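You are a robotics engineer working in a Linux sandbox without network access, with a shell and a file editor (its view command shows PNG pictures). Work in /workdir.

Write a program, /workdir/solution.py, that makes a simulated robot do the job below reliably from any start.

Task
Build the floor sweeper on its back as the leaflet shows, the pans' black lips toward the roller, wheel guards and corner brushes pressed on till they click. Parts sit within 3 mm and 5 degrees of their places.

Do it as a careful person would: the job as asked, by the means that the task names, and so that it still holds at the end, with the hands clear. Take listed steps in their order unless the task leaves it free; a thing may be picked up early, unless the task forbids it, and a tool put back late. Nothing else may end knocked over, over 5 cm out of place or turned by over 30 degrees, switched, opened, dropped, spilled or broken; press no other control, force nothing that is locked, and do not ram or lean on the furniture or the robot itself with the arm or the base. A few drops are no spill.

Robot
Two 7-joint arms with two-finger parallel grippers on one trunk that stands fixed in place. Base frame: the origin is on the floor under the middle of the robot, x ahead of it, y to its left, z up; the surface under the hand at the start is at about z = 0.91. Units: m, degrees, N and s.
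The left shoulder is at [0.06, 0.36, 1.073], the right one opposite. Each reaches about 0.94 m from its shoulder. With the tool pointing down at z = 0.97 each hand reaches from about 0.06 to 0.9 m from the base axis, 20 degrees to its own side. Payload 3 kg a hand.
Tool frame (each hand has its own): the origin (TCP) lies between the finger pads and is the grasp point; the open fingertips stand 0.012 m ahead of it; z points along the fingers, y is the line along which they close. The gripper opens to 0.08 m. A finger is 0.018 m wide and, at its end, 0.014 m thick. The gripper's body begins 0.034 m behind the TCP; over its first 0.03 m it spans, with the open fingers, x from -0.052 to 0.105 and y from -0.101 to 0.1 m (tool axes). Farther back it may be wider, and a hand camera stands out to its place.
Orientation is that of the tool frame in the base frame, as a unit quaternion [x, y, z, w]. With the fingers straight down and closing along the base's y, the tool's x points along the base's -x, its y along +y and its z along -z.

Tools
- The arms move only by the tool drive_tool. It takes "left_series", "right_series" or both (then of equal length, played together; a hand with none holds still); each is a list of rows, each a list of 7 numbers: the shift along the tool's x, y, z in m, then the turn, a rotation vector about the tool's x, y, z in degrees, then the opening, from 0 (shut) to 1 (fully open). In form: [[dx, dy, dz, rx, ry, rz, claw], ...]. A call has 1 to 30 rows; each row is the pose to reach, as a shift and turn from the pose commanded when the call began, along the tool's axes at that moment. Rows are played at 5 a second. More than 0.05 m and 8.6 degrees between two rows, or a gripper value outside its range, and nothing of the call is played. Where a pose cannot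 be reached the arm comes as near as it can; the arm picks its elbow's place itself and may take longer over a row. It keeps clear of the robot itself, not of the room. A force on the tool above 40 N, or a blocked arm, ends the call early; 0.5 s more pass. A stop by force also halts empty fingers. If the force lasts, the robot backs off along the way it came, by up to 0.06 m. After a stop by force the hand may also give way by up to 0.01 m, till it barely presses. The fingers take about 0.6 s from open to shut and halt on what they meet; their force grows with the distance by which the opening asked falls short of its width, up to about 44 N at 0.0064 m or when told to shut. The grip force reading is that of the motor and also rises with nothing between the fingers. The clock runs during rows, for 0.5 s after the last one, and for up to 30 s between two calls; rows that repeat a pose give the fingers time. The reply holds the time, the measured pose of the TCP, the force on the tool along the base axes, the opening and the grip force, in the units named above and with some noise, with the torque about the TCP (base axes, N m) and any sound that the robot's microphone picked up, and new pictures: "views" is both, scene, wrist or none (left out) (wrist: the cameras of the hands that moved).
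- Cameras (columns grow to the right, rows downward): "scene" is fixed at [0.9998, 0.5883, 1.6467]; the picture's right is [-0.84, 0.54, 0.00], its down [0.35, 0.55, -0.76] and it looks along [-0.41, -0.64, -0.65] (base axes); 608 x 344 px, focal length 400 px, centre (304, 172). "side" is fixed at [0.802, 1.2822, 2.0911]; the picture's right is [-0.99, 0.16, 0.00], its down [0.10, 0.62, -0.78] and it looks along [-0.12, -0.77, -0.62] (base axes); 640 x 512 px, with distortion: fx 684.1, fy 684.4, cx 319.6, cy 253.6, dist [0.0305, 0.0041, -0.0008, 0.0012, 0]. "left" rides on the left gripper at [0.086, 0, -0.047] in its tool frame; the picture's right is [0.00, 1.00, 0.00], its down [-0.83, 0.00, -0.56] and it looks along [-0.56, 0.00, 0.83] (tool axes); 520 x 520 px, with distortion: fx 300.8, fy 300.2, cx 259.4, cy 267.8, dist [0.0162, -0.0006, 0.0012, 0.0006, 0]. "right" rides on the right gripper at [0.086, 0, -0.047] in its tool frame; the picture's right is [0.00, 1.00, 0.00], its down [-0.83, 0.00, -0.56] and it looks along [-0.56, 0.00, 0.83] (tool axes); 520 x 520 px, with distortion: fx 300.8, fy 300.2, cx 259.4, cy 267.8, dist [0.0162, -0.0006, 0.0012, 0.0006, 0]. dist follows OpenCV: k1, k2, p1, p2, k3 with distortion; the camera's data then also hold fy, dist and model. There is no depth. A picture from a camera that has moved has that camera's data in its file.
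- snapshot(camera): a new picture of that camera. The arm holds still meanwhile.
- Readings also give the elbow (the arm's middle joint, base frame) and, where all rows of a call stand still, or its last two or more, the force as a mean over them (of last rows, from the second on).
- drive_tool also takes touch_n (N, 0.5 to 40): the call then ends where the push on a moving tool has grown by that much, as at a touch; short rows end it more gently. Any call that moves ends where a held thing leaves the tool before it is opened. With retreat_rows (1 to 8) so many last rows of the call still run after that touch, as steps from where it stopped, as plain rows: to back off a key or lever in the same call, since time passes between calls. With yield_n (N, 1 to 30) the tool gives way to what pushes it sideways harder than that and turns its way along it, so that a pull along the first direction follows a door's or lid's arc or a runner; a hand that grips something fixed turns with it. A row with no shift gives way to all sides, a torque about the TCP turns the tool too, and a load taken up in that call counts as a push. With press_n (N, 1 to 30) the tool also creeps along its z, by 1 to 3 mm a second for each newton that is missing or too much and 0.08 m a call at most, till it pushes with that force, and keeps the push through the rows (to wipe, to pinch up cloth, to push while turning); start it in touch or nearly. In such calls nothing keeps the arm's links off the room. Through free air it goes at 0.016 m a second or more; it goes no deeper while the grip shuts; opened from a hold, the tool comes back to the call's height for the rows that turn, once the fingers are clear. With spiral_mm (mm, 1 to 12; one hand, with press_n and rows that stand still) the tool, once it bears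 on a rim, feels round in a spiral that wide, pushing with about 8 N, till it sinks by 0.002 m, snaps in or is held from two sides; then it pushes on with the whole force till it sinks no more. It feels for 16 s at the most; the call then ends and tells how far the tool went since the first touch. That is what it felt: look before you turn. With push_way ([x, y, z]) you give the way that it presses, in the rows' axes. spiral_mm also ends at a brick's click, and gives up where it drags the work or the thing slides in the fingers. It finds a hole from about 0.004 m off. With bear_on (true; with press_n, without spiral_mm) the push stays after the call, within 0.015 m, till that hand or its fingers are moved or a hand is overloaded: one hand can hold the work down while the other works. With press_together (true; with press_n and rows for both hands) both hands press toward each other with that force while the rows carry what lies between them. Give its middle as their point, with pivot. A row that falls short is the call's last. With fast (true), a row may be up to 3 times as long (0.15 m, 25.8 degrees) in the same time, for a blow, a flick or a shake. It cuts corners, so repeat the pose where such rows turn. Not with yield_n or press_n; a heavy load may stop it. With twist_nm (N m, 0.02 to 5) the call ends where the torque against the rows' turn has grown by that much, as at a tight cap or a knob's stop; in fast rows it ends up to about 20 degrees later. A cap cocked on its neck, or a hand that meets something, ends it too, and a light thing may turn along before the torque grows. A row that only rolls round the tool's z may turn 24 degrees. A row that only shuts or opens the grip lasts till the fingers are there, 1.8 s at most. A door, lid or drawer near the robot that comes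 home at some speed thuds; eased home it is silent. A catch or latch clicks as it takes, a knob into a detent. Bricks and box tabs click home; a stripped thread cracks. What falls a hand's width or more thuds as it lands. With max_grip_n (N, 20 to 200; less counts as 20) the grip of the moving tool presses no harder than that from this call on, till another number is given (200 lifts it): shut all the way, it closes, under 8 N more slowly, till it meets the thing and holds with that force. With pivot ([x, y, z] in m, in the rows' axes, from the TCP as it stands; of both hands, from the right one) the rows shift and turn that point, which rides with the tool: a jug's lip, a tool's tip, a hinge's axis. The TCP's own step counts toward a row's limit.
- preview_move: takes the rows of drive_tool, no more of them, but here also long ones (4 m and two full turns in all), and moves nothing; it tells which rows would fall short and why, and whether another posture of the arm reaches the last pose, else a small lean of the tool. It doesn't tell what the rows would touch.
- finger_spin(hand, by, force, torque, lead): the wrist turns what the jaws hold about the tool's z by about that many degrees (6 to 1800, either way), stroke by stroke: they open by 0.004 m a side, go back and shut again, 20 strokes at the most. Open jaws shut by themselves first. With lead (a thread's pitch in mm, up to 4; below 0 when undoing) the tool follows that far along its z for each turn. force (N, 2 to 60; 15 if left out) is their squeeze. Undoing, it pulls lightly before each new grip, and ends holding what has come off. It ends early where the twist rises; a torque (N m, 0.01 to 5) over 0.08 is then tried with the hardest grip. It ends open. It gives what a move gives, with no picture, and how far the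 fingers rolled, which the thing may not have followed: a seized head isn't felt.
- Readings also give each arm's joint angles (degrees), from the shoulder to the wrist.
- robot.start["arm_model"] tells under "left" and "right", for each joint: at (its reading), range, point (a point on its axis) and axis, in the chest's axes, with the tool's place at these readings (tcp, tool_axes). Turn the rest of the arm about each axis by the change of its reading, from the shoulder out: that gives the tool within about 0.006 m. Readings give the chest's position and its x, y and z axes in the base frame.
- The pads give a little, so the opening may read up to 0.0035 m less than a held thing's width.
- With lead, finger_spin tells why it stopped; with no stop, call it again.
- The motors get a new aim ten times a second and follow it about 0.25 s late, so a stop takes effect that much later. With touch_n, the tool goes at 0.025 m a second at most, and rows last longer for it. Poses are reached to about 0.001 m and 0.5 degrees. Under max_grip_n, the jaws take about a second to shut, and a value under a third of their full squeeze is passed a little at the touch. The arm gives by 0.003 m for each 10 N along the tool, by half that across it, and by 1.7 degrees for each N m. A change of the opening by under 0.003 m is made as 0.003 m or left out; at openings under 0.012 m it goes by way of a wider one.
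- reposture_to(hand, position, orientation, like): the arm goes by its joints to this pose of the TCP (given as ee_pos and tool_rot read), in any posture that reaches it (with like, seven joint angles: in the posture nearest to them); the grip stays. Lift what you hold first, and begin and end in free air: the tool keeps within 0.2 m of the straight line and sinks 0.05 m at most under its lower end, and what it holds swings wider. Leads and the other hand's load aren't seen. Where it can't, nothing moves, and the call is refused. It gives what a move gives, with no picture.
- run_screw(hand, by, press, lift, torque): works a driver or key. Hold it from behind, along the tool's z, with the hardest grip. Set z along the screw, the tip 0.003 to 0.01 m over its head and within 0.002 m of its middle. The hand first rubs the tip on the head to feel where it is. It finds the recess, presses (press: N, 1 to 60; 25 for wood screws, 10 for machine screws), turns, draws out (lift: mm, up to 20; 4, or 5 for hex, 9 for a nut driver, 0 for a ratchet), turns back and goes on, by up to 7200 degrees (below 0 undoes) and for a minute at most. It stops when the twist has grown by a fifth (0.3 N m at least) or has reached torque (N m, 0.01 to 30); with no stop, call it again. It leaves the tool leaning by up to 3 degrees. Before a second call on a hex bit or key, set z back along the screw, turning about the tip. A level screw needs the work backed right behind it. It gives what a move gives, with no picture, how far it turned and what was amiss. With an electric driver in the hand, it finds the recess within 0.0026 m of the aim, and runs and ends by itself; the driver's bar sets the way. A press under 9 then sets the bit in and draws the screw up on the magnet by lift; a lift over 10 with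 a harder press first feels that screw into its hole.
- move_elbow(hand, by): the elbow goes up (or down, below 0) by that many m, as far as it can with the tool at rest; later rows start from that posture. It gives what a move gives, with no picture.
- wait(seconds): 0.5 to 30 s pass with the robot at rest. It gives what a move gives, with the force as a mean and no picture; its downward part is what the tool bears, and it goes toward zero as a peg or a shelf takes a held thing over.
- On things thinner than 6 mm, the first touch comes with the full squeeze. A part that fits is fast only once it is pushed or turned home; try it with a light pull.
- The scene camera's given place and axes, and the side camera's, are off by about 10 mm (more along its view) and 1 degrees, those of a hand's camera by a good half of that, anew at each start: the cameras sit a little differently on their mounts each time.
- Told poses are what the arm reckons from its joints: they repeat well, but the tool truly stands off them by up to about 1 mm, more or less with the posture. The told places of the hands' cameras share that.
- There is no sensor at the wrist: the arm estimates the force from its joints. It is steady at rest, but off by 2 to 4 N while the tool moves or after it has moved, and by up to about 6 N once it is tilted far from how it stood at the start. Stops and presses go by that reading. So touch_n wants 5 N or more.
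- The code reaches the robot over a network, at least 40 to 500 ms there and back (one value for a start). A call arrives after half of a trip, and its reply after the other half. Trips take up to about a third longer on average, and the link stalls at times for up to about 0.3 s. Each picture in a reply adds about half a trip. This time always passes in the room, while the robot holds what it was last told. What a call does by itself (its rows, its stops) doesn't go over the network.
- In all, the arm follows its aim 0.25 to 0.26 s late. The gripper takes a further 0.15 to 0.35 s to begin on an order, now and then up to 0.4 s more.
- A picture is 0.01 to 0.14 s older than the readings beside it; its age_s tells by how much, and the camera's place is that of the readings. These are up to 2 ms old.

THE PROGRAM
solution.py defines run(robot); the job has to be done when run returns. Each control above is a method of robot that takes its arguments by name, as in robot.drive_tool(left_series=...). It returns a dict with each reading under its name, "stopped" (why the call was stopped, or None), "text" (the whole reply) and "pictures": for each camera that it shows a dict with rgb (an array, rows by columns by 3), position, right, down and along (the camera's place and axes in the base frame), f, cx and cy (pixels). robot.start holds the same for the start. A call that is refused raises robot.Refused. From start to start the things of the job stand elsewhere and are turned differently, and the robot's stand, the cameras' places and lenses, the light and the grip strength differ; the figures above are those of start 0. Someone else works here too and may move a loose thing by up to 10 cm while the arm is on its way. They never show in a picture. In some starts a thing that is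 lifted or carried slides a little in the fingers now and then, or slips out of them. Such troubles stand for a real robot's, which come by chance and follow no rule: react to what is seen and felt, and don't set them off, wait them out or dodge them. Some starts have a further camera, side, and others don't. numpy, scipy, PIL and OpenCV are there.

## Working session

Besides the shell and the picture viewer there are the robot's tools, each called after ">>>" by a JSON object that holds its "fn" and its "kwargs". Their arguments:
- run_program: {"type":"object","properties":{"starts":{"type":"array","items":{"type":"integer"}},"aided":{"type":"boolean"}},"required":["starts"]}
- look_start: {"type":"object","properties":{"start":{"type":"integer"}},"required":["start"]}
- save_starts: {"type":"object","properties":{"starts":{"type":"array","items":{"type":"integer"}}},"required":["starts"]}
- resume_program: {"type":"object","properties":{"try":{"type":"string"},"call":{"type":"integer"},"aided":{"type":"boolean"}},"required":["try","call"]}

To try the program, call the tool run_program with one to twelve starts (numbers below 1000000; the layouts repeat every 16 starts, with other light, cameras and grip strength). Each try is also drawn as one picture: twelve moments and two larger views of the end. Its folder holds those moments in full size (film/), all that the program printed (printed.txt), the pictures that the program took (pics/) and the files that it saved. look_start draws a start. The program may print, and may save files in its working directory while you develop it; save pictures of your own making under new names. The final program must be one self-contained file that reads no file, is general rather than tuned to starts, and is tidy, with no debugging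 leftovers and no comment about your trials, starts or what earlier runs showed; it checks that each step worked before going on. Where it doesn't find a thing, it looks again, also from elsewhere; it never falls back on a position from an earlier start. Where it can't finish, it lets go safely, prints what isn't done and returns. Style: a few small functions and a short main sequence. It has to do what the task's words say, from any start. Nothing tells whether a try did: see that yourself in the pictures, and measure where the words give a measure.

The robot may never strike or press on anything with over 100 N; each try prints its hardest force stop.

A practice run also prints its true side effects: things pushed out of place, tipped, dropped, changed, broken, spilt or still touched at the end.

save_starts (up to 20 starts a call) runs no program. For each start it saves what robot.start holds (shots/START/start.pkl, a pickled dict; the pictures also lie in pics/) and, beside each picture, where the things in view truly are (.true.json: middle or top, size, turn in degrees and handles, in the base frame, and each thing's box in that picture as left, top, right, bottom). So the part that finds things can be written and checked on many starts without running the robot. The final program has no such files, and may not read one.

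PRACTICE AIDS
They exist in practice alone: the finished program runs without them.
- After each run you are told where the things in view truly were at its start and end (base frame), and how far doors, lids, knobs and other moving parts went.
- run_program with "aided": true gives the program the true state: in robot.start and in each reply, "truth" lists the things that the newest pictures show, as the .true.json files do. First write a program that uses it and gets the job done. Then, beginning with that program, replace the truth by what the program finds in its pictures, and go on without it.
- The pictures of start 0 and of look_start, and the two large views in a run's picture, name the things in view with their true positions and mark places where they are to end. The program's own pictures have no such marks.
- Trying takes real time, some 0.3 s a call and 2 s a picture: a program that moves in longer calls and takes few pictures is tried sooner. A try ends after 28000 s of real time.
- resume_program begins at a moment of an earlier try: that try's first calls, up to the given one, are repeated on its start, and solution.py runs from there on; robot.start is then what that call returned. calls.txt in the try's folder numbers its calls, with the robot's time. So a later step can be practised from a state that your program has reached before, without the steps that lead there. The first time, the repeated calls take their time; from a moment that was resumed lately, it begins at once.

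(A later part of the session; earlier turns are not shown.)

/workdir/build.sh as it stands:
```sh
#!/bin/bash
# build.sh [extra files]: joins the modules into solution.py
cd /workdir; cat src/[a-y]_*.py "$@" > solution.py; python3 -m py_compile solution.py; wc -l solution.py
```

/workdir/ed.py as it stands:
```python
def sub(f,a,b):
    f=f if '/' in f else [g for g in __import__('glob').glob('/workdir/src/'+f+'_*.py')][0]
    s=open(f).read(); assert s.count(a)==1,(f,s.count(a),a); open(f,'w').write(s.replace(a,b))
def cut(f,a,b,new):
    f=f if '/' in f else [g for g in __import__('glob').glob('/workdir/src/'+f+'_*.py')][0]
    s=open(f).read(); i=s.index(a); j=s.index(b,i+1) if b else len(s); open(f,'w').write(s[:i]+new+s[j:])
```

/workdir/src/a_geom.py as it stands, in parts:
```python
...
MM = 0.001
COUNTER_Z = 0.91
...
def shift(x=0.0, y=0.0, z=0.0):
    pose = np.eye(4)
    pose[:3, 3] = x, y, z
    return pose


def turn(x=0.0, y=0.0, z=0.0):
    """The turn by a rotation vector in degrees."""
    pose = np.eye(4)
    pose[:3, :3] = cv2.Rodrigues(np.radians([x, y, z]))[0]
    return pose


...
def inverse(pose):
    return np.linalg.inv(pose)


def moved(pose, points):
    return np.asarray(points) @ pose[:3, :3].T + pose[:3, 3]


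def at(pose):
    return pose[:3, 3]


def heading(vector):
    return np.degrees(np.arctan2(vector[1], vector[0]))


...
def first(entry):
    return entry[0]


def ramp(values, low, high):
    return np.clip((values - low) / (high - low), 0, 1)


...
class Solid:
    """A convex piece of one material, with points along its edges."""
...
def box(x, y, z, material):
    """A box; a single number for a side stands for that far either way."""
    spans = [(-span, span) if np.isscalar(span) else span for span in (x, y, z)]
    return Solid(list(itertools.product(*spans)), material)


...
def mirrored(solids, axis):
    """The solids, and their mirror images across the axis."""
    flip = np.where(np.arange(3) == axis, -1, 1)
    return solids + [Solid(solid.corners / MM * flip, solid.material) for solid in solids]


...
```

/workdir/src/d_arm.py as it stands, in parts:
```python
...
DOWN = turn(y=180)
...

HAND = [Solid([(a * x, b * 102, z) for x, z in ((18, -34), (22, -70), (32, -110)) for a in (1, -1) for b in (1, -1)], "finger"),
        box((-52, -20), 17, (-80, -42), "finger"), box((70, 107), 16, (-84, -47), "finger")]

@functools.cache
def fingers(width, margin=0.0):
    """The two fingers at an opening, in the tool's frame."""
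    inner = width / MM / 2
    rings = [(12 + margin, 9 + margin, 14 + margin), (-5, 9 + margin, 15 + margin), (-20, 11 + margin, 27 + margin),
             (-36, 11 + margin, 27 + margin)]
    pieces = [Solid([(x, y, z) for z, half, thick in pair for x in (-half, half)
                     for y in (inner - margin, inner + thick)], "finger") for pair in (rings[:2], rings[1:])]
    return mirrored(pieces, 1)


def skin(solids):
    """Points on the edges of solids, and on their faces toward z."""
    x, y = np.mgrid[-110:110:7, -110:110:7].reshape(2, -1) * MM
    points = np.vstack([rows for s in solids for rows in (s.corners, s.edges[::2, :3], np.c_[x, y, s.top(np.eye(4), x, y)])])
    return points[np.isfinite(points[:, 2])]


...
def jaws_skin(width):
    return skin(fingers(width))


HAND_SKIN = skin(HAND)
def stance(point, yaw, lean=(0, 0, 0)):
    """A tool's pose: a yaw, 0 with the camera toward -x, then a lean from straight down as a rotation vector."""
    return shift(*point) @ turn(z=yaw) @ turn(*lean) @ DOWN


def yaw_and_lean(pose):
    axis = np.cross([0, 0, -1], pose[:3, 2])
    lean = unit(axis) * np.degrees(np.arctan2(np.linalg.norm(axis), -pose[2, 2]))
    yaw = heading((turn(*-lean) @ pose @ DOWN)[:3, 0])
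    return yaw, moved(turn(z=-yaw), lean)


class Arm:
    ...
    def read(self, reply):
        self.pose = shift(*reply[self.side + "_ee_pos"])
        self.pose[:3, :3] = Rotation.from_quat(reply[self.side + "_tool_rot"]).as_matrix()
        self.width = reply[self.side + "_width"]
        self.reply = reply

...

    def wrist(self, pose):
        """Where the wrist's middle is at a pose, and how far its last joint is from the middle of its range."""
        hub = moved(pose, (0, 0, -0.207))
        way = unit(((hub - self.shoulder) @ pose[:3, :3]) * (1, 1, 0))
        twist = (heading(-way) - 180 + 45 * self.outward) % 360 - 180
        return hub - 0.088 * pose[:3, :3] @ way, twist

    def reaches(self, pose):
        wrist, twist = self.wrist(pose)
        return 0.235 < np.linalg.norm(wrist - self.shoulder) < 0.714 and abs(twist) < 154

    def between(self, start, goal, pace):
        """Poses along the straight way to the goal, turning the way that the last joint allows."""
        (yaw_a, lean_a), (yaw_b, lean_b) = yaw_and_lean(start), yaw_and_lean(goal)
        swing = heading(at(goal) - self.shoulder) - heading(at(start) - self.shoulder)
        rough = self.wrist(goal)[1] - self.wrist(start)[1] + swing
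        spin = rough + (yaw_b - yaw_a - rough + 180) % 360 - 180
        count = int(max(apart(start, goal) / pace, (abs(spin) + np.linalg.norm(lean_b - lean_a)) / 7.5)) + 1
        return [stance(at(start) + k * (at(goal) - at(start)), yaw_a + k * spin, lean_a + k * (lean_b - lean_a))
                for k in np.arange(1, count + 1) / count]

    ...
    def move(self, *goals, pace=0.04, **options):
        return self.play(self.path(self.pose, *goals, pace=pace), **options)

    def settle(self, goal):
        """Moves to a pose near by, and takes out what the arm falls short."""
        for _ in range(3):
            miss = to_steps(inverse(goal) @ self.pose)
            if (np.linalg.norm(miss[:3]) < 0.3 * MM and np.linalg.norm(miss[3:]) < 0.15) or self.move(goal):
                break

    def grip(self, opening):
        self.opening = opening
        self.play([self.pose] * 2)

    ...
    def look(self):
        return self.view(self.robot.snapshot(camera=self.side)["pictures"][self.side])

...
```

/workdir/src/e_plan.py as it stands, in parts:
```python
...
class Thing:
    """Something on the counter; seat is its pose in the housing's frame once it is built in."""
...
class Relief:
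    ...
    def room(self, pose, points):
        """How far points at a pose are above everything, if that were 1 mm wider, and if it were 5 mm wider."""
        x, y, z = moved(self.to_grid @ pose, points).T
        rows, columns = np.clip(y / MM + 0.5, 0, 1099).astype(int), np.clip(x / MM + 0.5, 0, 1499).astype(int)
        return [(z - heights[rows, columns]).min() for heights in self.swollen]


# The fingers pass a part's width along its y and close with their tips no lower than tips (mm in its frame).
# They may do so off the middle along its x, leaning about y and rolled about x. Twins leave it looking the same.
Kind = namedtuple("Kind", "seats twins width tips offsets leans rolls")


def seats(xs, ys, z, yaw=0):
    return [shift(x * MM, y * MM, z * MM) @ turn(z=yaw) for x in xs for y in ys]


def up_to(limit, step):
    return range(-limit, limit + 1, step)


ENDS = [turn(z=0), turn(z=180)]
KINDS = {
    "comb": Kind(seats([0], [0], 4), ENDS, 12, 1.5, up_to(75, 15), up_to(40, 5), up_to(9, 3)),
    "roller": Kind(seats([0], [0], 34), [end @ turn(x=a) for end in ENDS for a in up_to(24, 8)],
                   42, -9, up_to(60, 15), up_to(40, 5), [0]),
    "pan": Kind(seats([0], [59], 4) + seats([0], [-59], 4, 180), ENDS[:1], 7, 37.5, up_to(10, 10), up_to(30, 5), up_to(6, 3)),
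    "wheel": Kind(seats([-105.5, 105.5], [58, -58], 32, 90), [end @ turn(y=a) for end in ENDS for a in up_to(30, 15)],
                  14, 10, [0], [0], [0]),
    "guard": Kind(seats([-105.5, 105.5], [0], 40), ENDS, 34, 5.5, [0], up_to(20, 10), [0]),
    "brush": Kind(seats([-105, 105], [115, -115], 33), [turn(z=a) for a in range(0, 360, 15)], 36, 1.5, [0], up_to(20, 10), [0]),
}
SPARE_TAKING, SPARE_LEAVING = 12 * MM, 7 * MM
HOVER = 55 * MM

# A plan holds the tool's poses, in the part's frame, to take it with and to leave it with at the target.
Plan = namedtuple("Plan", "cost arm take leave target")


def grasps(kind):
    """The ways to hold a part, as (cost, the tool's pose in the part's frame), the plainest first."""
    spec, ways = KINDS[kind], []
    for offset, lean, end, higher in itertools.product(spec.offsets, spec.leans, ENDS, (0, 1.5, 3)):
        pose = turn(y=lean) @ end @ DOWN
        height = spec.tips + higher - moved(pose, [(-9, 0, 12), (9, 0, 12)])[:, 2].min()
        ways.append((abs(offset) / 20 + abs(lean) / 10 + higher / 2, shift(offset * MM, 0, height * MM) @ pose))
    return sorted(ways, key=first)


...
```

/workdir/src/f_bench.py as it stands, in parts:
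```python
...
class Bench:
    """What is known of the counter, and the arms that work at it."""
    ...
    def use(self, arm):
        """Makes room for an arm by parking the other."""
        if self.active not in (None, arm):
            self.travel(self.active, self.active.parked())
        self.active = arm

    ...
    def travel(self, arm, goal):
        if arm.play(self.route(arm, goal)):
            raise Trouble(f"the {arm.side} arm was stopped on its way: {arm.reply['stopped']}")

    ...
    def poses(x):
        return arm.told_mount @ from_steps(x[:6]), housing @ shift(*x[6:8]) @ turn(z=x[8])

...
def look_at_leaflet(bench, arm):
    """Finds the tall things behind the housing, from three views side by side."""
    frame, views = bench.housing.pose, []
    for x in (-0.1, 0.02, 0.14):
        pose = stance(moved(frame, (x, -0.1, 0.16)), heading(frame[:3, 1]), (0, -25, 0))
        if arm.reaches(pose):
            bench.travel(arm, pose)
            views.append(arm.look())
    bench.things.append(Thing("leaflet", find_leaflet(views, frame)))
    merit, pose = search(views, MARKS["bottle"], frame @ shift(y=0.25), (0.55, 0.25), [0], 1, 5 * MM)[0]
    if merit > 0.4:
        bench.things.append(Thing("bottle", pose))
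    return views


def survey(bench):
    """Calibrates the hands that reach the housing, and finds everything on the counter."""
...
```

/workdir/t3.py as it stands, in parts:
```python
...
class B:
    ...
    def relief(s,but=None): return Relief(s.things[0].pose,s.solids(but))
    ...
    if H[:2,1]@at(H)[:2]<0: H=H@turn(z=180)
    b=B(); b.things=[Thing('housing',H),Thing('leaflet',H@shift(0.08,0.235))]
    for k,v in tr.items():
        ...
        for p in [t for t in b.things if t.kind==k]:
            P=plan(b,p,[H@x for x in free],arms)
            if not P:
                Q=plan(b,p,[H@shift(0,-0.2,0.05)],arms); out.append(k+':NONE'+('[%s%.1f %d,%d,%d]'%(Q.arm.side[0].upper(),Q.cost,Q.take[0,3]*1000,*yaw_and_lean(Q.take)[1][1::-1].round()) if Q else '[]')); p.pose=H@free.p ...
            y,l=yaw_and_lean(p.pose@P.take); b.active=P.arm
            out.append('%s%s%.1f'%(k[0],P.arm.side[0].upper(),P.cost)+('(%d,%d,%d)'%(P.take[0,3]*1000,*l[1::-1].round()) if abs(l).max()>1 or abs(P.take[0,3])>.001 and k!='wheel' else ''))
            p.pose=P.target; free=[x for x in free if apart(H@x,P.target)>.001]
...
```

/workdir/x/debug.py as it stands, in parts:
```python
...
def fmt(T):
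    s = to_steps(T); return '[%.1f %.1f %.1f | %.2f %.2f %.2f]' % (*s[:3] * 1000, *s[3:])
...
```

View /workdir/v/a.png

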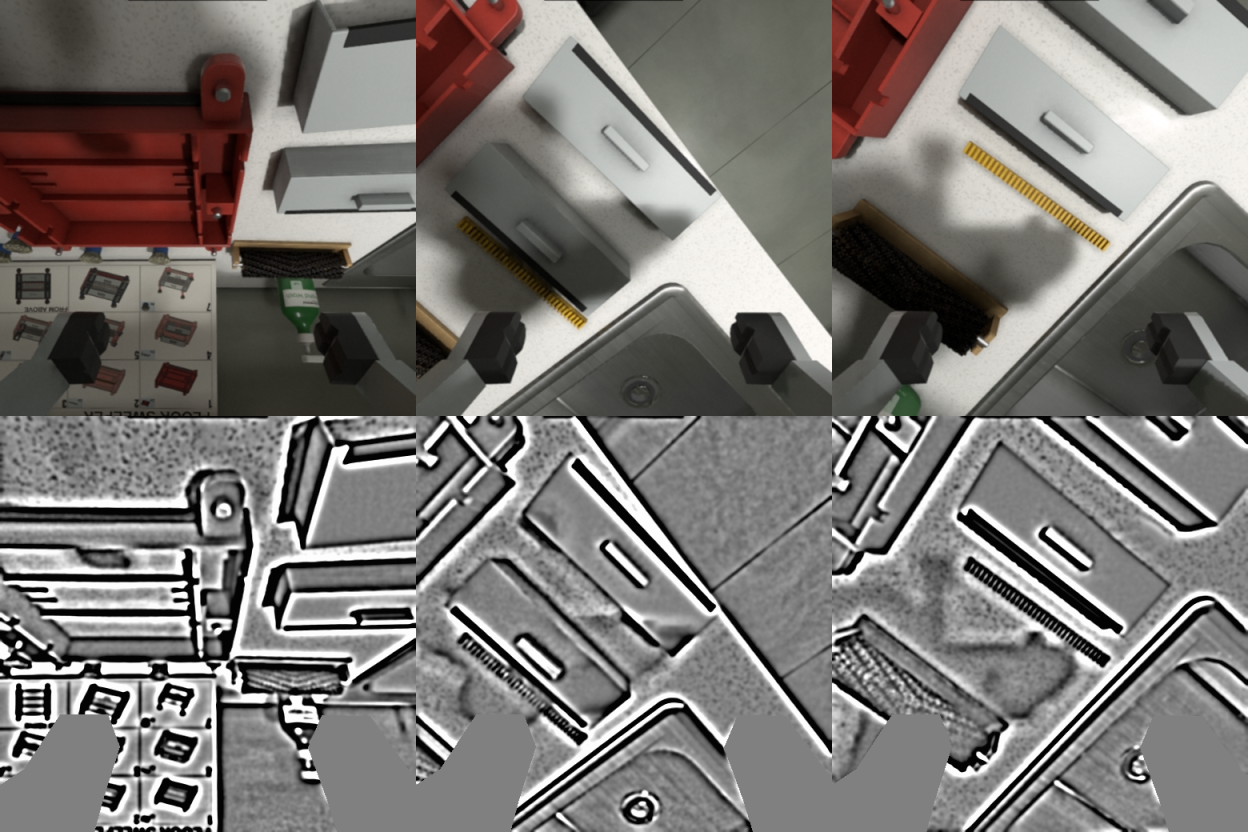

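```bash
cd /workdir && python3 - <<'E'
from ed import *
sub('f','''        pose = stance(moved(frame, (x, -0.1, 0.16)), heading(frame[:3, 1]), (0, -25, 0))
        if arm.reaches(pose):
            bench.travel(arm, pose)
            views.append(arm.look())''','''        poses = [stance(moved(frame, (x, y, 0.17)), heading(frame[:3, 1]), (0, -30, 0)) for y in (0, 0.05, -0.06, 0.1)]
        for pose in [pose for pose in poses if arm.reaches(pose)][:1]:
            bench.travel(arm, pose)
            views.append(arm.look())''')
sub('f','for x in (-0.1, 0.02, 0.14):','for x in (-0.06, 0.06, 0.18):')
cut('d','    rings = [(12 + margin','def skin','''    rings = [(12 + margin, 9, 14), (-5, 9, 14.5), (-20, 11, 22), (-36, 11, 25)]
    return mirrored([Solid([(side * (half + margin), y, z) for z, half, thick in pair for side in (1, -1)
                            for y in (inner - margin, inner + thick + margin)], "finger")
                     for pair in itertools.pairwise(rings)], 1)


''')
E
cat > x/touch.py <<'E'

def run(robot):
    b = Bench(robot); survey(b); arm = b.arms[0]; b.use(arm); H = b.housing.pose; inward = heading(H[:3, 1]); rel = b.relief()
    print([(t.kind, fmt(inverse(H) @ t.pose)) for t in b.things[1:3]])
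    arm.grip(0.02)
    for yaw, lean in ((0, (22, 0, 0)), (0, (-22, 0, 0)), (0, (38, 0, 0)), (0, (-38, 0, 0)), (0, (30, 20, 0)), (0, (30, -20, 0))):
        T = stance((0, 0, 0), inward + yaw, lean); pts = moved(T, HAND_SKIN); low = pts[pts[:, 2] < pts[:, 2].min() + 0.0005].mean(0)
        if abs(lean[0]) < 30:
            tgt = moved(H, (0.05 * np.sign(low @ H[:3, 0]), -0.09, 0.04)); continue
        T = shift(*moved(H, (0.0, -0.06, 0.004)) - low) @ T
        T = shift(*H[:3, 0] * 0.05 * np.sign(low @ H[:3, 0])) @ T
        b.travel(arm, shift(z=0.05) @ T); arm.move(shift(z=0.006) @ T)
        s = arm.move(shift(z=-0.008) @ T, pace=0.001, touch_n=6)
        print(lean, "model's lowest vs floor: %.1f" % ((moved(arm.pose, HAND_SKIN)[:, 2].min() - COUNTER_Z - 0.004) * 1000), str(s)[:20], arm.reply[arm.side + "_torque"])
        arm.move(shift(z=0.05) @ T)
    toward = heading(at(H) - arm.shoulder) + 8
    for lean in ((0, -35, 0), (0, 0, 0)):
      for d in (0.710, 0.714, 0.716, 0.7175, 0.719, 0.721):
        T = stance((0, 0, 0.91 + 0.09), toward, lean); r = 0.8
        for _ in range(6):
            P = shift(*arm.shoulder[:2] + moved(turn(z=toward), (r, 0, 0))[:2]) @ T; r += d - np.linalg.norm(arm.wrist(P)[0] - arm.shoulder)
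        if d == 0.710: b.travel(arm, P)
        else: arm.move(P)
        e1 = fmt(inverse(P) @ arm.pose); arm.settle(P)
        print(lean, d, e1, fmt(inverse(P) @ arm.pose), arm.reply[arm.side + "_joint angles"][3], arm.reply[arm.side + "_contact_force"], arm.reply["stopped"], fmt(inverse(H) @ P)[:22])
E
./build.sh x/debug.py x/touch.py
```

```text
1001 solution.py
```

>>> {"fn": "run_program", "kwargs": {"starts": [1]}}

```text
start 1: the program ran to its end; ended at 240 s after 126 calls; force stops 1, the hardest at 44 N; side effects: none; picture: runs/009_start1/film.png
truly, at the start (base frame, m): red sweeper housing middle [0.637, 0.072, 0.934], turned -133.0 degrees; yellow comb middle [0.86, 0.204, 0.914], turned -121.0 degrees; brush roller middle [0.954, 0.109, 0.94], turned -113.0 degrees; grey dust pan middle [0.755, 0.331, 0.934], turned -135.0 degrees; grey dust pan middle [0.808, 0.27, 0.934], turned 41.0 degrees; sweeper wheel middle [0.343, -0.122, 0.942], turned -134.0 degrees; sweeper wheel middle [0.398, -0.174, 0.942], turned -134.0 degrees; sweeper wheel middle [0.453, -0.227, 0.942], turned -134.0 degrees; sweeper wheel middle [0.508, -0.279, 0.942], turned -134.0 degrees; black wheel guard middle [0.508, -0.044, 0.917], turned -133.0 degrees; black wheel guard middle [0.445, -0.086, 0.917], turned -132.0 degrees; corner brush middle [0.635, -0.189, 0.922], turned -176.0 degrees; corner brush middle [0.582, -0.157, 0.922], turned 50.0 degrees; corner brush middle [0.749, -0.057, 0.922], turned -71.0 degrees; corner brush middle [0.543, -0.212, 0.922], turned 22.0 degrees; sweeper leaflet middle [0.817, -0.216, 1.043], turned -135.0 degrees
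truly, at the end (base frame, m): red sweeper housing middle [0.638, 0.071, 0.934], turned -133.0 degrees; yellow comb middle [0.86, 0.204, 0.914], turned -121.0 degrees; brush roller middle [0.954, 0.109, 0.94], turned -113.0 degrees; grey dust pan middle [0.755, 0.331, 0.934], turned -135.0 degrees; grey dust pan middle [0.808, 0.27, 0.934], turned 41.0 degrees; sweeper wheel middle [0.343, -0.122, 0.942], turned -134.0 degrees; sweeper wheel middle [0.398, -0.174, 0.942], turned -134.0 degrees; sweeper wheel middle [0.453, -0.227, 0.942], turned -134.0 degrees; sweeper wheel middle [0.508, -0.279, 0.942], turned -134.0 degrees; black wheel guard middle [0.508, -0.044, 0.917], turned -133.0 degrees; black wheel guard middle [0.445, -0.086, 0.917], turned -132.0 degrees; corner brush middle [0.635, -0.189, 0.922], turned -176.0 degrees; corner brush middle [0.582, -0.157, 0.922], turned 50.0 degrees; corner brush middle [0.749, -0.057, 0.922], turned -71.0 degrees; corner brush middle [0.543, -0.212, 0.922], turned 22.0 degrees; roller rest middle [0.954, 0.108, 0.927], turned -113.0 degrees
truly, parts that move: top sink unit drawer slides from 0 (shut) to 475 (open) mm: 0 at the start, 0 to 0 on the way, 0 at the end
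[('leaflet', '[50.7 239.5 0.0 | 0.00 0.00 -2.03]'), ('bottle', '[-254.2 336.4 0.0 | 0.00 0.00 -0.03]')]
(38, 0, 0) model's lowest vs floor: -5.5 None [-0.26, 0.61, 0.18]
(-38, 0, 0) model's lowest vs floor: -5.0 stopped in row 13 (l [-0.14, 0.03, 0.02]
(30, 20, 0) model's lowest vs floor: 29.0 stopped in row 3 (le [-0.25, 0.58, 0.31]
(30, -20, 0) model's lowest vs floor: -2.8 stopped in row 13 (l [0.04, 0.38, 0.02]
(0, -35, 0) 0.71 [0.3 -1.5 -0.1 | 0.13 0.45 0.28] [-0.2 0.4 -0.4 | 0.37 0.04 0.11] 44.0 [4.4, 1.5, -0.3] None [-191.3 200.4 90.0 | -
(0, -35, 0) 0.714 [-0.0 -0.0 -0.6 | 0.12 0.07 -0.31] [0.1 0.1 0.6 | -0.14 -0.26 -0.21] 39.9 [3.5, 1.8, 1.6] None [-193.0 204.1 90.0 | -
(0, -35, 0) 0.716 [0.8 0.3 0.3 | 0.33 0.31 0.22] [-0.0 0.1 0.0 | 0.42 0.15 0.21] 34.8 [2.5, -0.1, 0.9] None [-193.8 205.9 90.0 | -
(0, -35, 0) 0.7175 [0.6 -0.1 0.1 | -0.51 -0.17 0.15] [-0.5 0.2 0.3 | 0.25 -0.30 0.28] 33.5 [1.1, 1.0, 1.4] None [-194.4 207.3 90.0 | -
(0, -35, 0) 0.719 [0.3 0.1 -0.8 | 0.08 0.31 -0.18] [-0.6 0.4 0.6 | 0.34 -0.42 0.25] 24.9 [3.4, 1.8, 0.2] None [-195.1 208.6 90.0 | -
(0, -35, 0) 0.721 [2.1 0.1 -1.5 | -0.48 0.08 0.12] [1.4 0.8 -1.6 | 0.03 -0.05 -0.14] 26.0 [3.1, 0.7, 0.8] None [-195.9 210.4 90.0 | -
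(0, 0, 0) 0.71 [0.5 0.3 -0.4 | 0.21 -0.15 -0.07] [0.2 -0.4 0.8 | -0.36 -0.06 0.40] 45.2 [2.6, 0.8, 0.7] None [-143.4 96.9 90.0 | -1
(0, 0, 0) 0.714 [0.3 -0.1 -0.9 | 0.19 0.43 -0.07] [0.1 0.0 -0.3 | 0.23 -0.04 0.04] 40.5 [2.9, 0.6, -0.9] None [-145.1 100.6 90.0 | -
(0, 0, 0) 0.716 [-0.2 0.5 -0.5 | 0.21 -0.15 -0.07] [0.9 0.3 0.0 | 0.11 -0.02 0.04] 38.8 [2.7, -1.1, 1.0] None [-146.0 102.4 90.0 | -
(0, 0, 0) 0.7175 [-0.6 -0.5 -0.4 | -0.30 0.28 0.40] [-0.3 -0.3 0.5 | -0.24 -0.08 -0.07] 34.4 [3.5, 2.1, 0.5] None [-146.6 103.8 90.0 | -
(0, 0, 0) 0.719 [0.4 1.1 0.1 | 0.21 -0.15 -0.07] [-0.7 0.3 -0.3 | 0.08 -0.24 -0.07] 31.0 [4.2, -0.5, 0.9] None [-147.3 105.2 90.0 | -
(0, 0, 0) 0.721 [1.2 0.6 -0.1 | 0.08 -0.24 -0.07] [2.7 -0.9 0.9 | -0.34 0.06 -0.07] 31.9 [3.2, 0.7, -0.4] None [-148.1 107.1 90.0 | -
```

```bash
cd /workdir && python3 - <<'E'
from ed import *
cut('d','HAND = [','@functools.cache','''HAND = [Solid([(a * x, b * y, z) for x, y, z in ((15, 93, -34.5), (18, 98, -37), (19, 101, -43), (22, 102, -70), (32, 100, -110))
               for a in (1, -1) for b in (1, -1)], "finger"),
        box((-52, -20), 17, (-80, -42), "finger"), box((70, 107), 16, (-84, -47), "finger")]


''')
cut('d','    def wrist(self','    def between','''    def wrist(self, poses):
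        """For poses: the wrist's distance from the shoulder, and the last joint's angle from its middle."""
        x, y, z = np.einsum("...ij,...i->j...", poses[..., :3, :3], poses[..., :3, 3] - self.shoulder)
        return np.hypot(np.hypot(x, y) - 0.088, z - 0.207), (heading((-x, -y)) - 180 + 45 * self.outward) % 360 - 180

    def reaches(self, poses):
        distance, twist = self.wrist(poses)
        return (0.235 < distance) & (distance < 0.7185) & (abs(twist) < 154)

''')
cut('e','# The fingers pass',None,'''# The fingers pass a part's width along its y and close with their tips no lower than tips (mm in its frame).
# They may do so off the middle along its x, leaning about y and rolled about x. Twins leave it looking the same.
Kind = namedtuple("Kind", "seats twins width tips offsets leans rolls")


def seats(xs, ys, z, yaw=0):
    return [shift(x * MM, y * MM, z * MM) @ turn(z=yaw) for x in xs for y in ys]


def up_to(limit, step):
    return range(-limit, limit + 1, step)


ENDS = [turn(z=0), turn(z=180)]
KINDS = {
    "comb": Kind(seats([0], [0], 4), ENDS, 12, 1.5, up_to(80, 10), up_to(40, 5), up_to(12, 2)),
    "roller": Kind(seats([0], [0], 34), ENDS, 42, -8, up_to(60, 15), up_to(40, 5), up_to(42, 1)),
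    "pan": Kind(seats([0], [59], 4) + seats([0], [-59], 4, 180), ENDS[:1], 8, 37.5, up_to(10, 10), up_to(30, 5), up_to(6, 3)),
    "wheel": Kind(seats([-105.5, 105.5], [58, -58], 32, 90), [end @ turn(y=a) for end in ENDS for a in up_to(30, 15)],
                  14, 10, [0], [0], [0]),
    "guard": Kind(seats([-105.5, 105.5], [0], 40), ENDS, 33, 5.5, [0], up_to(20, 10), [0]),
    "brush": Kind(seats([-105, 105], [115, -115], 33), [turn(z=a) for a in range(0, 360, 15)], 36, 1.5, [0], up_to(30, 10), [0]),
}
SPARE = 7 * MM
HOVER = 55 * MM

# A plan holds the tool's poses, in the part's frame, to take it with and to leave it with at the target.
Plan = namedtuple("Plan", "cost arm take leave target")
NO_PLAN = Plan(np.inf, None, None, None, None)


@functools.cache
def grasps(kind):
    """The ways to hold a part, as (cost, the tool's pose in the part's frame), the plainest first."""
    spec, ways = KINDS[kind], []
    for offset, lean, end, higher in itertools.product(spec.offsets, spec.leans, ENDS, (0, 1.5, 3, 4.5)):
        pose = turn(y=lean) @ end @ DOWN
        height = spec.tips + higher - moved(pose, [(-9, 0, 12), (9, 0, 12)])[:, 2].min()
        ways.append((abs(offset) / 20 + abs(lean) / 10 + higher ** 2 / 6, shift(offset * MM, 0, height * MM) @ pose))
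    return sorted(ways, key=first)


def hazard(pose, jaws, relief):
    """How near the hand comes to things at a pose and on its way there; infinite if it would meet them."""
    hand, wide_hand = np.min([relief.room(pose @ shift(z=-back), HAND_SKIN) for back in (0, 0.02, HOVER)], axis=0)
    tips, wide_tips = relief.room(pose, jaws) if hand > 0.7 * MM else (0, 0)
    return 8 * MM / hand + (wide_hand < 0) + 0.5 * (wide_tips < 0) if tips > 0.7 * MM else np.inf


def easiest(arm, poses, costs, limit, jaws, relief):
    """Of some poses with their costs, the least awkward one that stays under a limit, as (cost, index)."""
    distance, twist = arm.wrist(poses)
    costs = costs + (twist / 150) ** 2 + 3 * (1 + poses[:, 2, 2]) + ramp(distance, 0.7, 0.72)
    costs[~(arm.reaches(poses) & arm.reaches(shift(z=HOVER) @ poses))] = np.inf
    best = np.inf, 0
    for index in np.argsort(costs):
        if costs[index] >= min(best[0], limit):
            break
        best = min(best, (costs[index] + hazard(poses[index], jaws, relief), index))
    return best


def plan(bench, part, targets, arms, relief):
    """The best arm and grasp to take a part from where it lies to one of the targets."""
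    spec, best = KINDS[part.kind], NO_PLAN
    jaws = jaws_skin(round(spec.width * MM + SPARE, 3))
    turns = np.array([twin @ turn(x=roll) for twin in spec.twins for roll in spec.rolls])
    rolling = np.tile(np.abs(spec.rolls) / (20 if part.kind == "roller" else 4), len(spec.twins))
    places = np.array([target @ twin for target in targets for twin in spec.twins])
    for (cost, grasp), arm in itertools.product(grasps(part.kind), arms):
        cost += 0.7 * (arm is not bench.active)
        if cost < best.cost:
            cost, take = easiest(arm, part.pose @ turns @ grasp, cost + rolling, best.cost, jaws, relief)
        if cost < best.cost:
            cost, place = easiest(arm, places @ grasp, cost, best.cost, jaws, relief)
        if cost < best.cost:
            target, twin = divmod(place, len(spec.twins))
            best = Plan(cost, arm, turns[take] @ grasp, spec.twins[twin] @ grasp, targets[target])
    return best
''')
s=open('t3.py').read()
s=s.replace("P=plan(b,p,[H@x for x in free],arms)","rel=b.relief(p); P=plan(b,p,[H@x for x in free],arms,rel)").replace("if not P:","if not P.arm:").replace("if Q else","if Q.arm else")
s=s.replace("Q=plan(b,p,[H@shift(0,-0.2,0.05)],arms)","Q=plan(b,p,[H@shift(x,y,0.04) for x in(.1055,-.1055) for y in (.03,-.03)] if k=='comb' else [H@shift(0,-0.1,0.1)],arms,rel)")
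s=s.replace("Q.take[0,3]*1000,*yaw_and_lean(Q.take)[1][1::-1].round())","Q.take[0,3]*1000,*yaw_and_lean(Q.take)[1][1::-1].round())").replace("if abs(l).max()>1 or abs(P.take[0,3])>.001 and k!='wheel'","if (abs(l).max()>1 or abs(P.take[0,3])>.001) and k!='wheel'")
s=s.replace("Thing('leaflet',H@shift(0.08,0.235))","Thing('leaflet',H@shift(0.09,0.245)),Thing('bottle',H@shift(-.26,.36))")
open('t3.py','w').write(s)
E
(python3 t3.py 0 1 2 3 4 5 6 7 > v/o1.txt &  python3 t3.py 8 9 10 11 12 13 14 15 > v/o2.txt; wait); cat v/o1.txt v/o2.txt | sed 's/ w[LR][0-9.]*//g'
```

```text
0 9s comb:NONE[R11.1 80,-10,-6] rR8.7(60,-19,-20) pL1.8 pan:NONE[L3.6 0,10,6] gR1.0 gR0.9 bR1.5 bR0.6 bR0.6 bR2.2(0,-10,0)
1 5s cL5.6(0,15,0) roller:NONE[] pL1.0 pL0.9 gL1.5 gL1.0 bL1.0 bL0.4 bR1.7 bL1.4
2 26s cR4.4(10,0,-2) roller:NONE[] pL1.6 pL1.4 gL1.4 gL1.0 bR1.2 brush:NONE[] bR1.0 bR3.8(0,20,0)
3 8s cL12.5(70,-10,0) rL8.1(45,9,32) pL0.8 pL1.0 gL1.4 gL1.0 bL0.5 bR2.0 bR0.7 bR5.4(0,20,0)
4 5s cL5.9(0,0,4) rL0.9 pL0.9 pL1.1 gL1.4 gL1.0 bL0.5 bL0.6 bL1.3 bL1.7(0,10,0)
5 4s cR15.7(60,-20,-8) rL4.8(30,5,12) pL0.8 pL1.1 gL1.4 gL1.0 bL0.7 bL0.4 bR1.7 bR0.8
6 6s cL12.1(50,10,6) rL8.8(60,14,29) pL1.0 pL3.5(0,15,3) gL1.5 gL1.1 bL0.4 bL0.6 bR1.3 bL6.9(0,30,0)
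7 5s cL7.9(50,0,4) rL2.9(0,0,27) pL1.0 pL1.0 gL1.6 gL1.2 bL0.6 bL0.7 bL0.5 bR1.1
8 11s cL15.4(-10,20,6) rL6.7(15,24,18) pL0.9 pL1.0 gR1.5 gL1.7 bR1.1 bR0.6 bL1.3 bL2.2(0,-10,0)
9 14s cL11.8(30,5,2) rL6.6(30,20,10) pL1.1 pL1.0 gL1.5 gL1.1 bL0.4 bL0.5 bL0.6 brush:NONE[]
10 9s cL12.6(70,5,6) roller:NONE[] pL0.9 pL2.9(0,-15,0) gL1.5 gL1.0 bR1.7 bR0.6 bR1.3 bR3.0(0,-10,0)
11 9s cL8.3(40,0,4) rL2.5(0,5,12) pL1.0 pL0.9 gL1.5 gL1.0 bL0.8 bL0.4 bL0.7 bL0.5
12 4s cL5.5(0,0,-4) rL0.8 pL0.9 pL0.8 gL1.4 gL1.0 bL0.6 bL0.8 bL0.5 bL1.7(0,10,0)
13 3s cR12.0(-50,-25,-4) rL3.4(0,5,8) pL0.8 pL1.0 gL1.5 gL1.0 bR1.5 bR0.6 bR1.0 bR2.4(0,10,0)
14 5s cL8.2(50,0,4) rL5.3(15,9,24) pL0.9 pL1.0 gR1.5 gL1.7 bR1.6 bR0.5 bR0.8 bL3.1(0,-10,0)
15 15s comb:NONE[L9.4 80,5,4] rL8.1(60,15,12) pL1.0 pL1.6(0,-5,0) gL1.6 gL1.0 bR1.7 bR0.8 bL2.3(0,-10,0) bL0.8
```

```bash
cd /workdir && ls && wc -l src/*.py x/*.py && cat build.sh && cat src/a_geom.py
```

```text
__pycache__
ba0.py
build.sh
cal.py
cch.py
d005.npy
dev.py
ed.py
lib0.py
mont.py
pics
runs
shots
show.py
solution.py
src
start0
t1.py
t2.py
t3.py
tl.py
tune.py
v
x
x005.npy
  200 src/a_geom.py
  151 src/b_vision.py
  112 src/c_search.py
  129 src/d_arm.py
  112 src/e_plan.py
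  248 src/f_bench.py
   32 x/debug.py
   13 x/hand.py
   45 x/survey.py
   25 x/touch.py
 1067 total
#!/bin/bash
# build.sh [extra files]: joins the modules into solution.py
cd /workdir; cat src/[a-y]_*.py "$@" > solution.py; python3 -m py_compile solution.py; wc -l solution.py
"""Builds the floor sweeper: comb, roller, pans, wheels, wheel guards and corner brushes.

Poses are 4 x 4 matrices in the base frame. Shapes are written in mm, all else is in m.
Parts are found by their colours and then measured by fitting their shapes to the edges
that a hand camera sees: on the counter, again in the fingers, and at last in their places.
"""
import functools
import itertools
from collections import namedtuple
from dataclasses import dataclass

import cv2
import numpy as np
from scipy.optimize import least_squares
from scipy.spatial import ConvexHull
from scipy.spatial.transform import Rotation

MM = 0.001
COUNTER_Z = 0.91


# ---------------------------------------------------------------- poses

def shift(x=0.0, y=0.0, z=0.0):
    pose = np.eye(4)
    pose[:3, 3] = x, y, z
    return pose


def turn(x=0.0, y=0.0, z=0.0):
    """The turn by a rotation vector in degrees."""
    pose = np.eye(4)
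    pose[:3, :3] = cv2.Rodrigues(np.radians([x, y, z]))[0]
    return pose


def from_steps(steps):
    """The pose for a shift in m and a rotation vector in degrees."""
    return shift(*steps[:3]) @ turn(*steps[3:])


def to_steps(pose):
    return np.r_[pose[:3, 3], Rotation.from_matrix(pose[:3, :3]).as_rotvec(degrees=True)]


def inverse(pose):
    return np.linalg.inv(pose)


def moved(pose, points):
    return np.asarray(points) @ pose[:3, :3].T + pose[:3, 3]


def at(pose):
    return pose[:3, 3]


def heading(vector):
    return np.degrees(np.arctan2(vector[1], vector[0]))


def apart(a, b):
    return np.linalg.norm(at(a) - at(b))


def unit(vectors):
    return vectors / np.maximum(np.linalg.norm(vectors, axis=-1, keepdims=True), 1e-12)


def first(entry):
    return entry[0]


def ramp(values, low, high):
    return np.clip((values - low) / (high - low), 0, 1)


# ---------------------------------------------------------------- shapes

class Solid:
    """A convex piece of one material, with points along its edges."""

    def __init__(self, corners_mm, material):
        self.material = material
        self.corners = np.array(corners_mm, float) * MM
        hull = ConvexHull(self.corners)
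        self.planes = np.unique(hull.equations.round(6), axis=0)
        self.middle = self.corners.mean(0)
        self.radius = np.linalg.norm(self.corners - self.middle, axis=1).max()
        self.edges = np.vstack([self._edge_points(hull, a, b) for a in range(len(hull.simplices))
                                for b in hull.neighbors[a] if a < b
                                and hull.equations[a, :3] @ hull.equations[b, :3] < 0.9999])

    def _edge_points(self, hull, a, b):
        """Rows of: point, direction of the edge, and the normals of its two faces."""
        start, end = self.corners[np.intersect1d(hull.simplices[a], hull.simplices[b])]
        count = int(np.clip(np.linalg.norm(end - start) / (2.5 * MM), 1, 40))
        points = start + np.outer((np.arange(count) + 0.5) / count, end - start)
        rest = np.r_[unit(end - start), hull.equations[a, :3], hull.equations[b, :3]]
        return np.c_[points, np.tile(rest, (count, 1))]

    def entry(self, eye, rays):
        """How far along each unit ray the solid begins; infinite where the ray misses it."""
        reach = np.full(len(rays), np.inf)
        way = self.middle - eye
        near = way @ way - (rays @ way) ** 2 < self.radius ** 2
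        if near.any():
            slope = rays[near] @ self.planes[:, :3].T
            meet = -(self.planes[:, :3] @ eye + self.planes[:, 3]) / np.where(slope == 0, 1e-12, slope)
            enters = np.where(slope < 0, meet, -np.inf).max(1)
            leaves = np.where(slope >= 0, meet, np.inf).min(1)
            reach[near] = np.where((enters < leaves) & (enters > 0), enters, np.inf)
        return reach

    def top(self, pose, x, y):
        """The highest z of the solid, set at a pose, over places x, y; minus infinity beside it."""
        a, b, c, d = (self.planes @ inverse(pose)).T
        z = -(np.multiply.outer(x, a) + np.multiply.outer(y, b) + d) / np.where(abs(c) < 1e-6, 1e-6, c)
        upper = z[..., c > -1e-6].min(-1)
        return np.where(upper >= z[..., c <= -1e-6].max(-1), upper, -np.inf)


def box(x, y, z, material):
    """A box; a single number for a side stands for that far either way."""
    spans = [(-span, span) if np.isscalar(span) else span for span in (x, y, z)]
    return Solid(list(itertools.product(*spans)), material)


def lathe(axis, rings, material, middle=(0, 0, 0), sides=32):
    """A round piece about the axis 0, 1 or 2, from rings of (place along it, radius)."""
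    angles = np.linspace(0, 2 * np.pi, sides, endpoint=False)
    corners = [(radius * np.cos(a), radius * np.sin(a), place) for place, radius in rings for a in angles]
    return Solid(np.roll(corners, axis + 1, axis=1) + middle, material)


def mirrored(solids, axis):
    """The solids, and their mirror images across the axis."""
    flip = np.where(np.arange(3) == axis, -1, 1)
    return solids + [Solid(solid.corners / MM * flip, solid.material) for solid in solids]


def pin(x, y, foot):
    return [lathe(2, [(foot, 4), (foot + 7.5, 4)], "plain", (x, y, 0), 12),
            lathe(2, [(foot + 7.5, 4), (foot + 8.7, 3.5)], "pin", (x, y, 0), 16)]


def housing_shape():
    quarter = [box((86, 90), (4.5, 53.5), (28, 40), "red"), box((86, 90), (62.5, 88), (28, 40), "red"),
               box((121, 125), (62.5, 88), (28, 40), "red"), box((62, 86), (7, 9.5), (4, 9), "red"),
               box((94, 116), (92, 116), (30, 33), "red"),
               lathe(2, [(30, 11), (33, 11)], "red", (105, 116, 0), 24), *pin(105, 115, 33)]
    side = [box((86, 90), 88, (4, 28), "red"), box((121, 125), 88, (4, 28), "red"),
            box((121, 125), 53.5, (28, 40), "red"), box((95.5, 121), 10, (4, 40), "red"), *pin(105.5, 0, 40)]
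    end = [box(125, (88, 92), (4, 40), "red"), box(86, (27.5, 30.5), (4, 13), "red"),
           box(119, (92, 96), (11, 24), "plain")]
    return [box(125, 92, (0, 4), "red"), *mirrored(mirrored(quarter, 1) + side, 0), *mirrored(end, 1)]


def guard_shape():
    return [*mirrored([box((10, 23.5), 92, (0, 4), "black")], 0), *mirrored([box(10, (83, 92), (0, 4), "black")], 1),
            box(10, 33, (0, 4), "black"), box(15, 17, (4, 14), "black")]


def pan_shape():
    side = [box((83, 85), 28, (0, 34), "grey"), box((78.5, 85), (-28, -21.5), (34, 36), "grey")]
    return [box(85, (-21.5, 28), (34, 36), "grey"), box(83, (26, 28), (0, 34), "grey"), *mirrored(side, 0),
            box(83, (-24, 26), (0, 2), "plain"), box(22, 3.5, (36, 48), "grey"),
            box(78.5, (-29, -21.5), (34, 36), "black")]


def wheel_shape():
    return [lathe(1, [(-7, 22.5), (-5.5, 24), (5.5, 24), (7, 22.5)], "tyre"),
            lathe(1, [(-7.1, 18), (7.1, 18)], "hub"),
            lathe(1, [(-14.5, 5), (-12.5, 7), (12.5, 7), (14.5, 5)], "hub", sides=16),
            lathe(1, [(-19, 4), (19, 4)], "pin", sides=16)]


def roller_shape():
    return [lathe(0, [(-78, 21), (78, 21)], "black"), lathe(0, [(-80, 12), (80, 12)], "plain", sides=16),
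            lathe(0, [(-94.5, 4), (94.5, 4)], "steel", sides=16)]


LEAFLET_LEAN = 0.5
SHAPES = {
    "housing": housing_shape(),
    "comb": [box(85, 6, (0, 4), "yellow"), box(83.5, 6, (4, 9), "yellow")],
    "roller": roller_shape(),
    "cradle": [box(98, 26, (0, 5), "wood"), *mirrored([box((85, 91), 16, (5, 27), "wood"),
               *mirrored([box((85, 91), (4.5, 16), (27, 34), "wood")], 1)], 0)],
    "pan": pan_shape(),
    "wheel": wheel_shape(),
    "rack": [box(145, 26, (0, 5), "wood"), *mirrored([box(140, (15.5, 21.5), (5, 28), "wood"), *mirrored(
        [box((42.5, 109.5), (15.5, 21.5), (28, 35), "wood"), box((118.5, 140), (15.5, 21.5), (28, 35), "wood")], 0),
        box(33.5, (15.5, 21.5), (28, 35), "wood")], 1)],
    "guard": guard_shape(),
    "brush": [lathe(2, [(0, 12.5), (12, 12.5)], "blue"), lathe(2, [(12, 11), (24, 17)], "bristle")],
    "leaflet": [Solid([(x, y, z) for x in (-212, 212) for y, z in ((0, 0), (270 * LEAFLET_LEAN, 270), (170, 0))], "plain"),
                box(600, (175, 300), (0, 500), "plain")],
    "bottle": [lathe(2, [(0, 40), (170, 40)], "plain", sides=12)],
}
```

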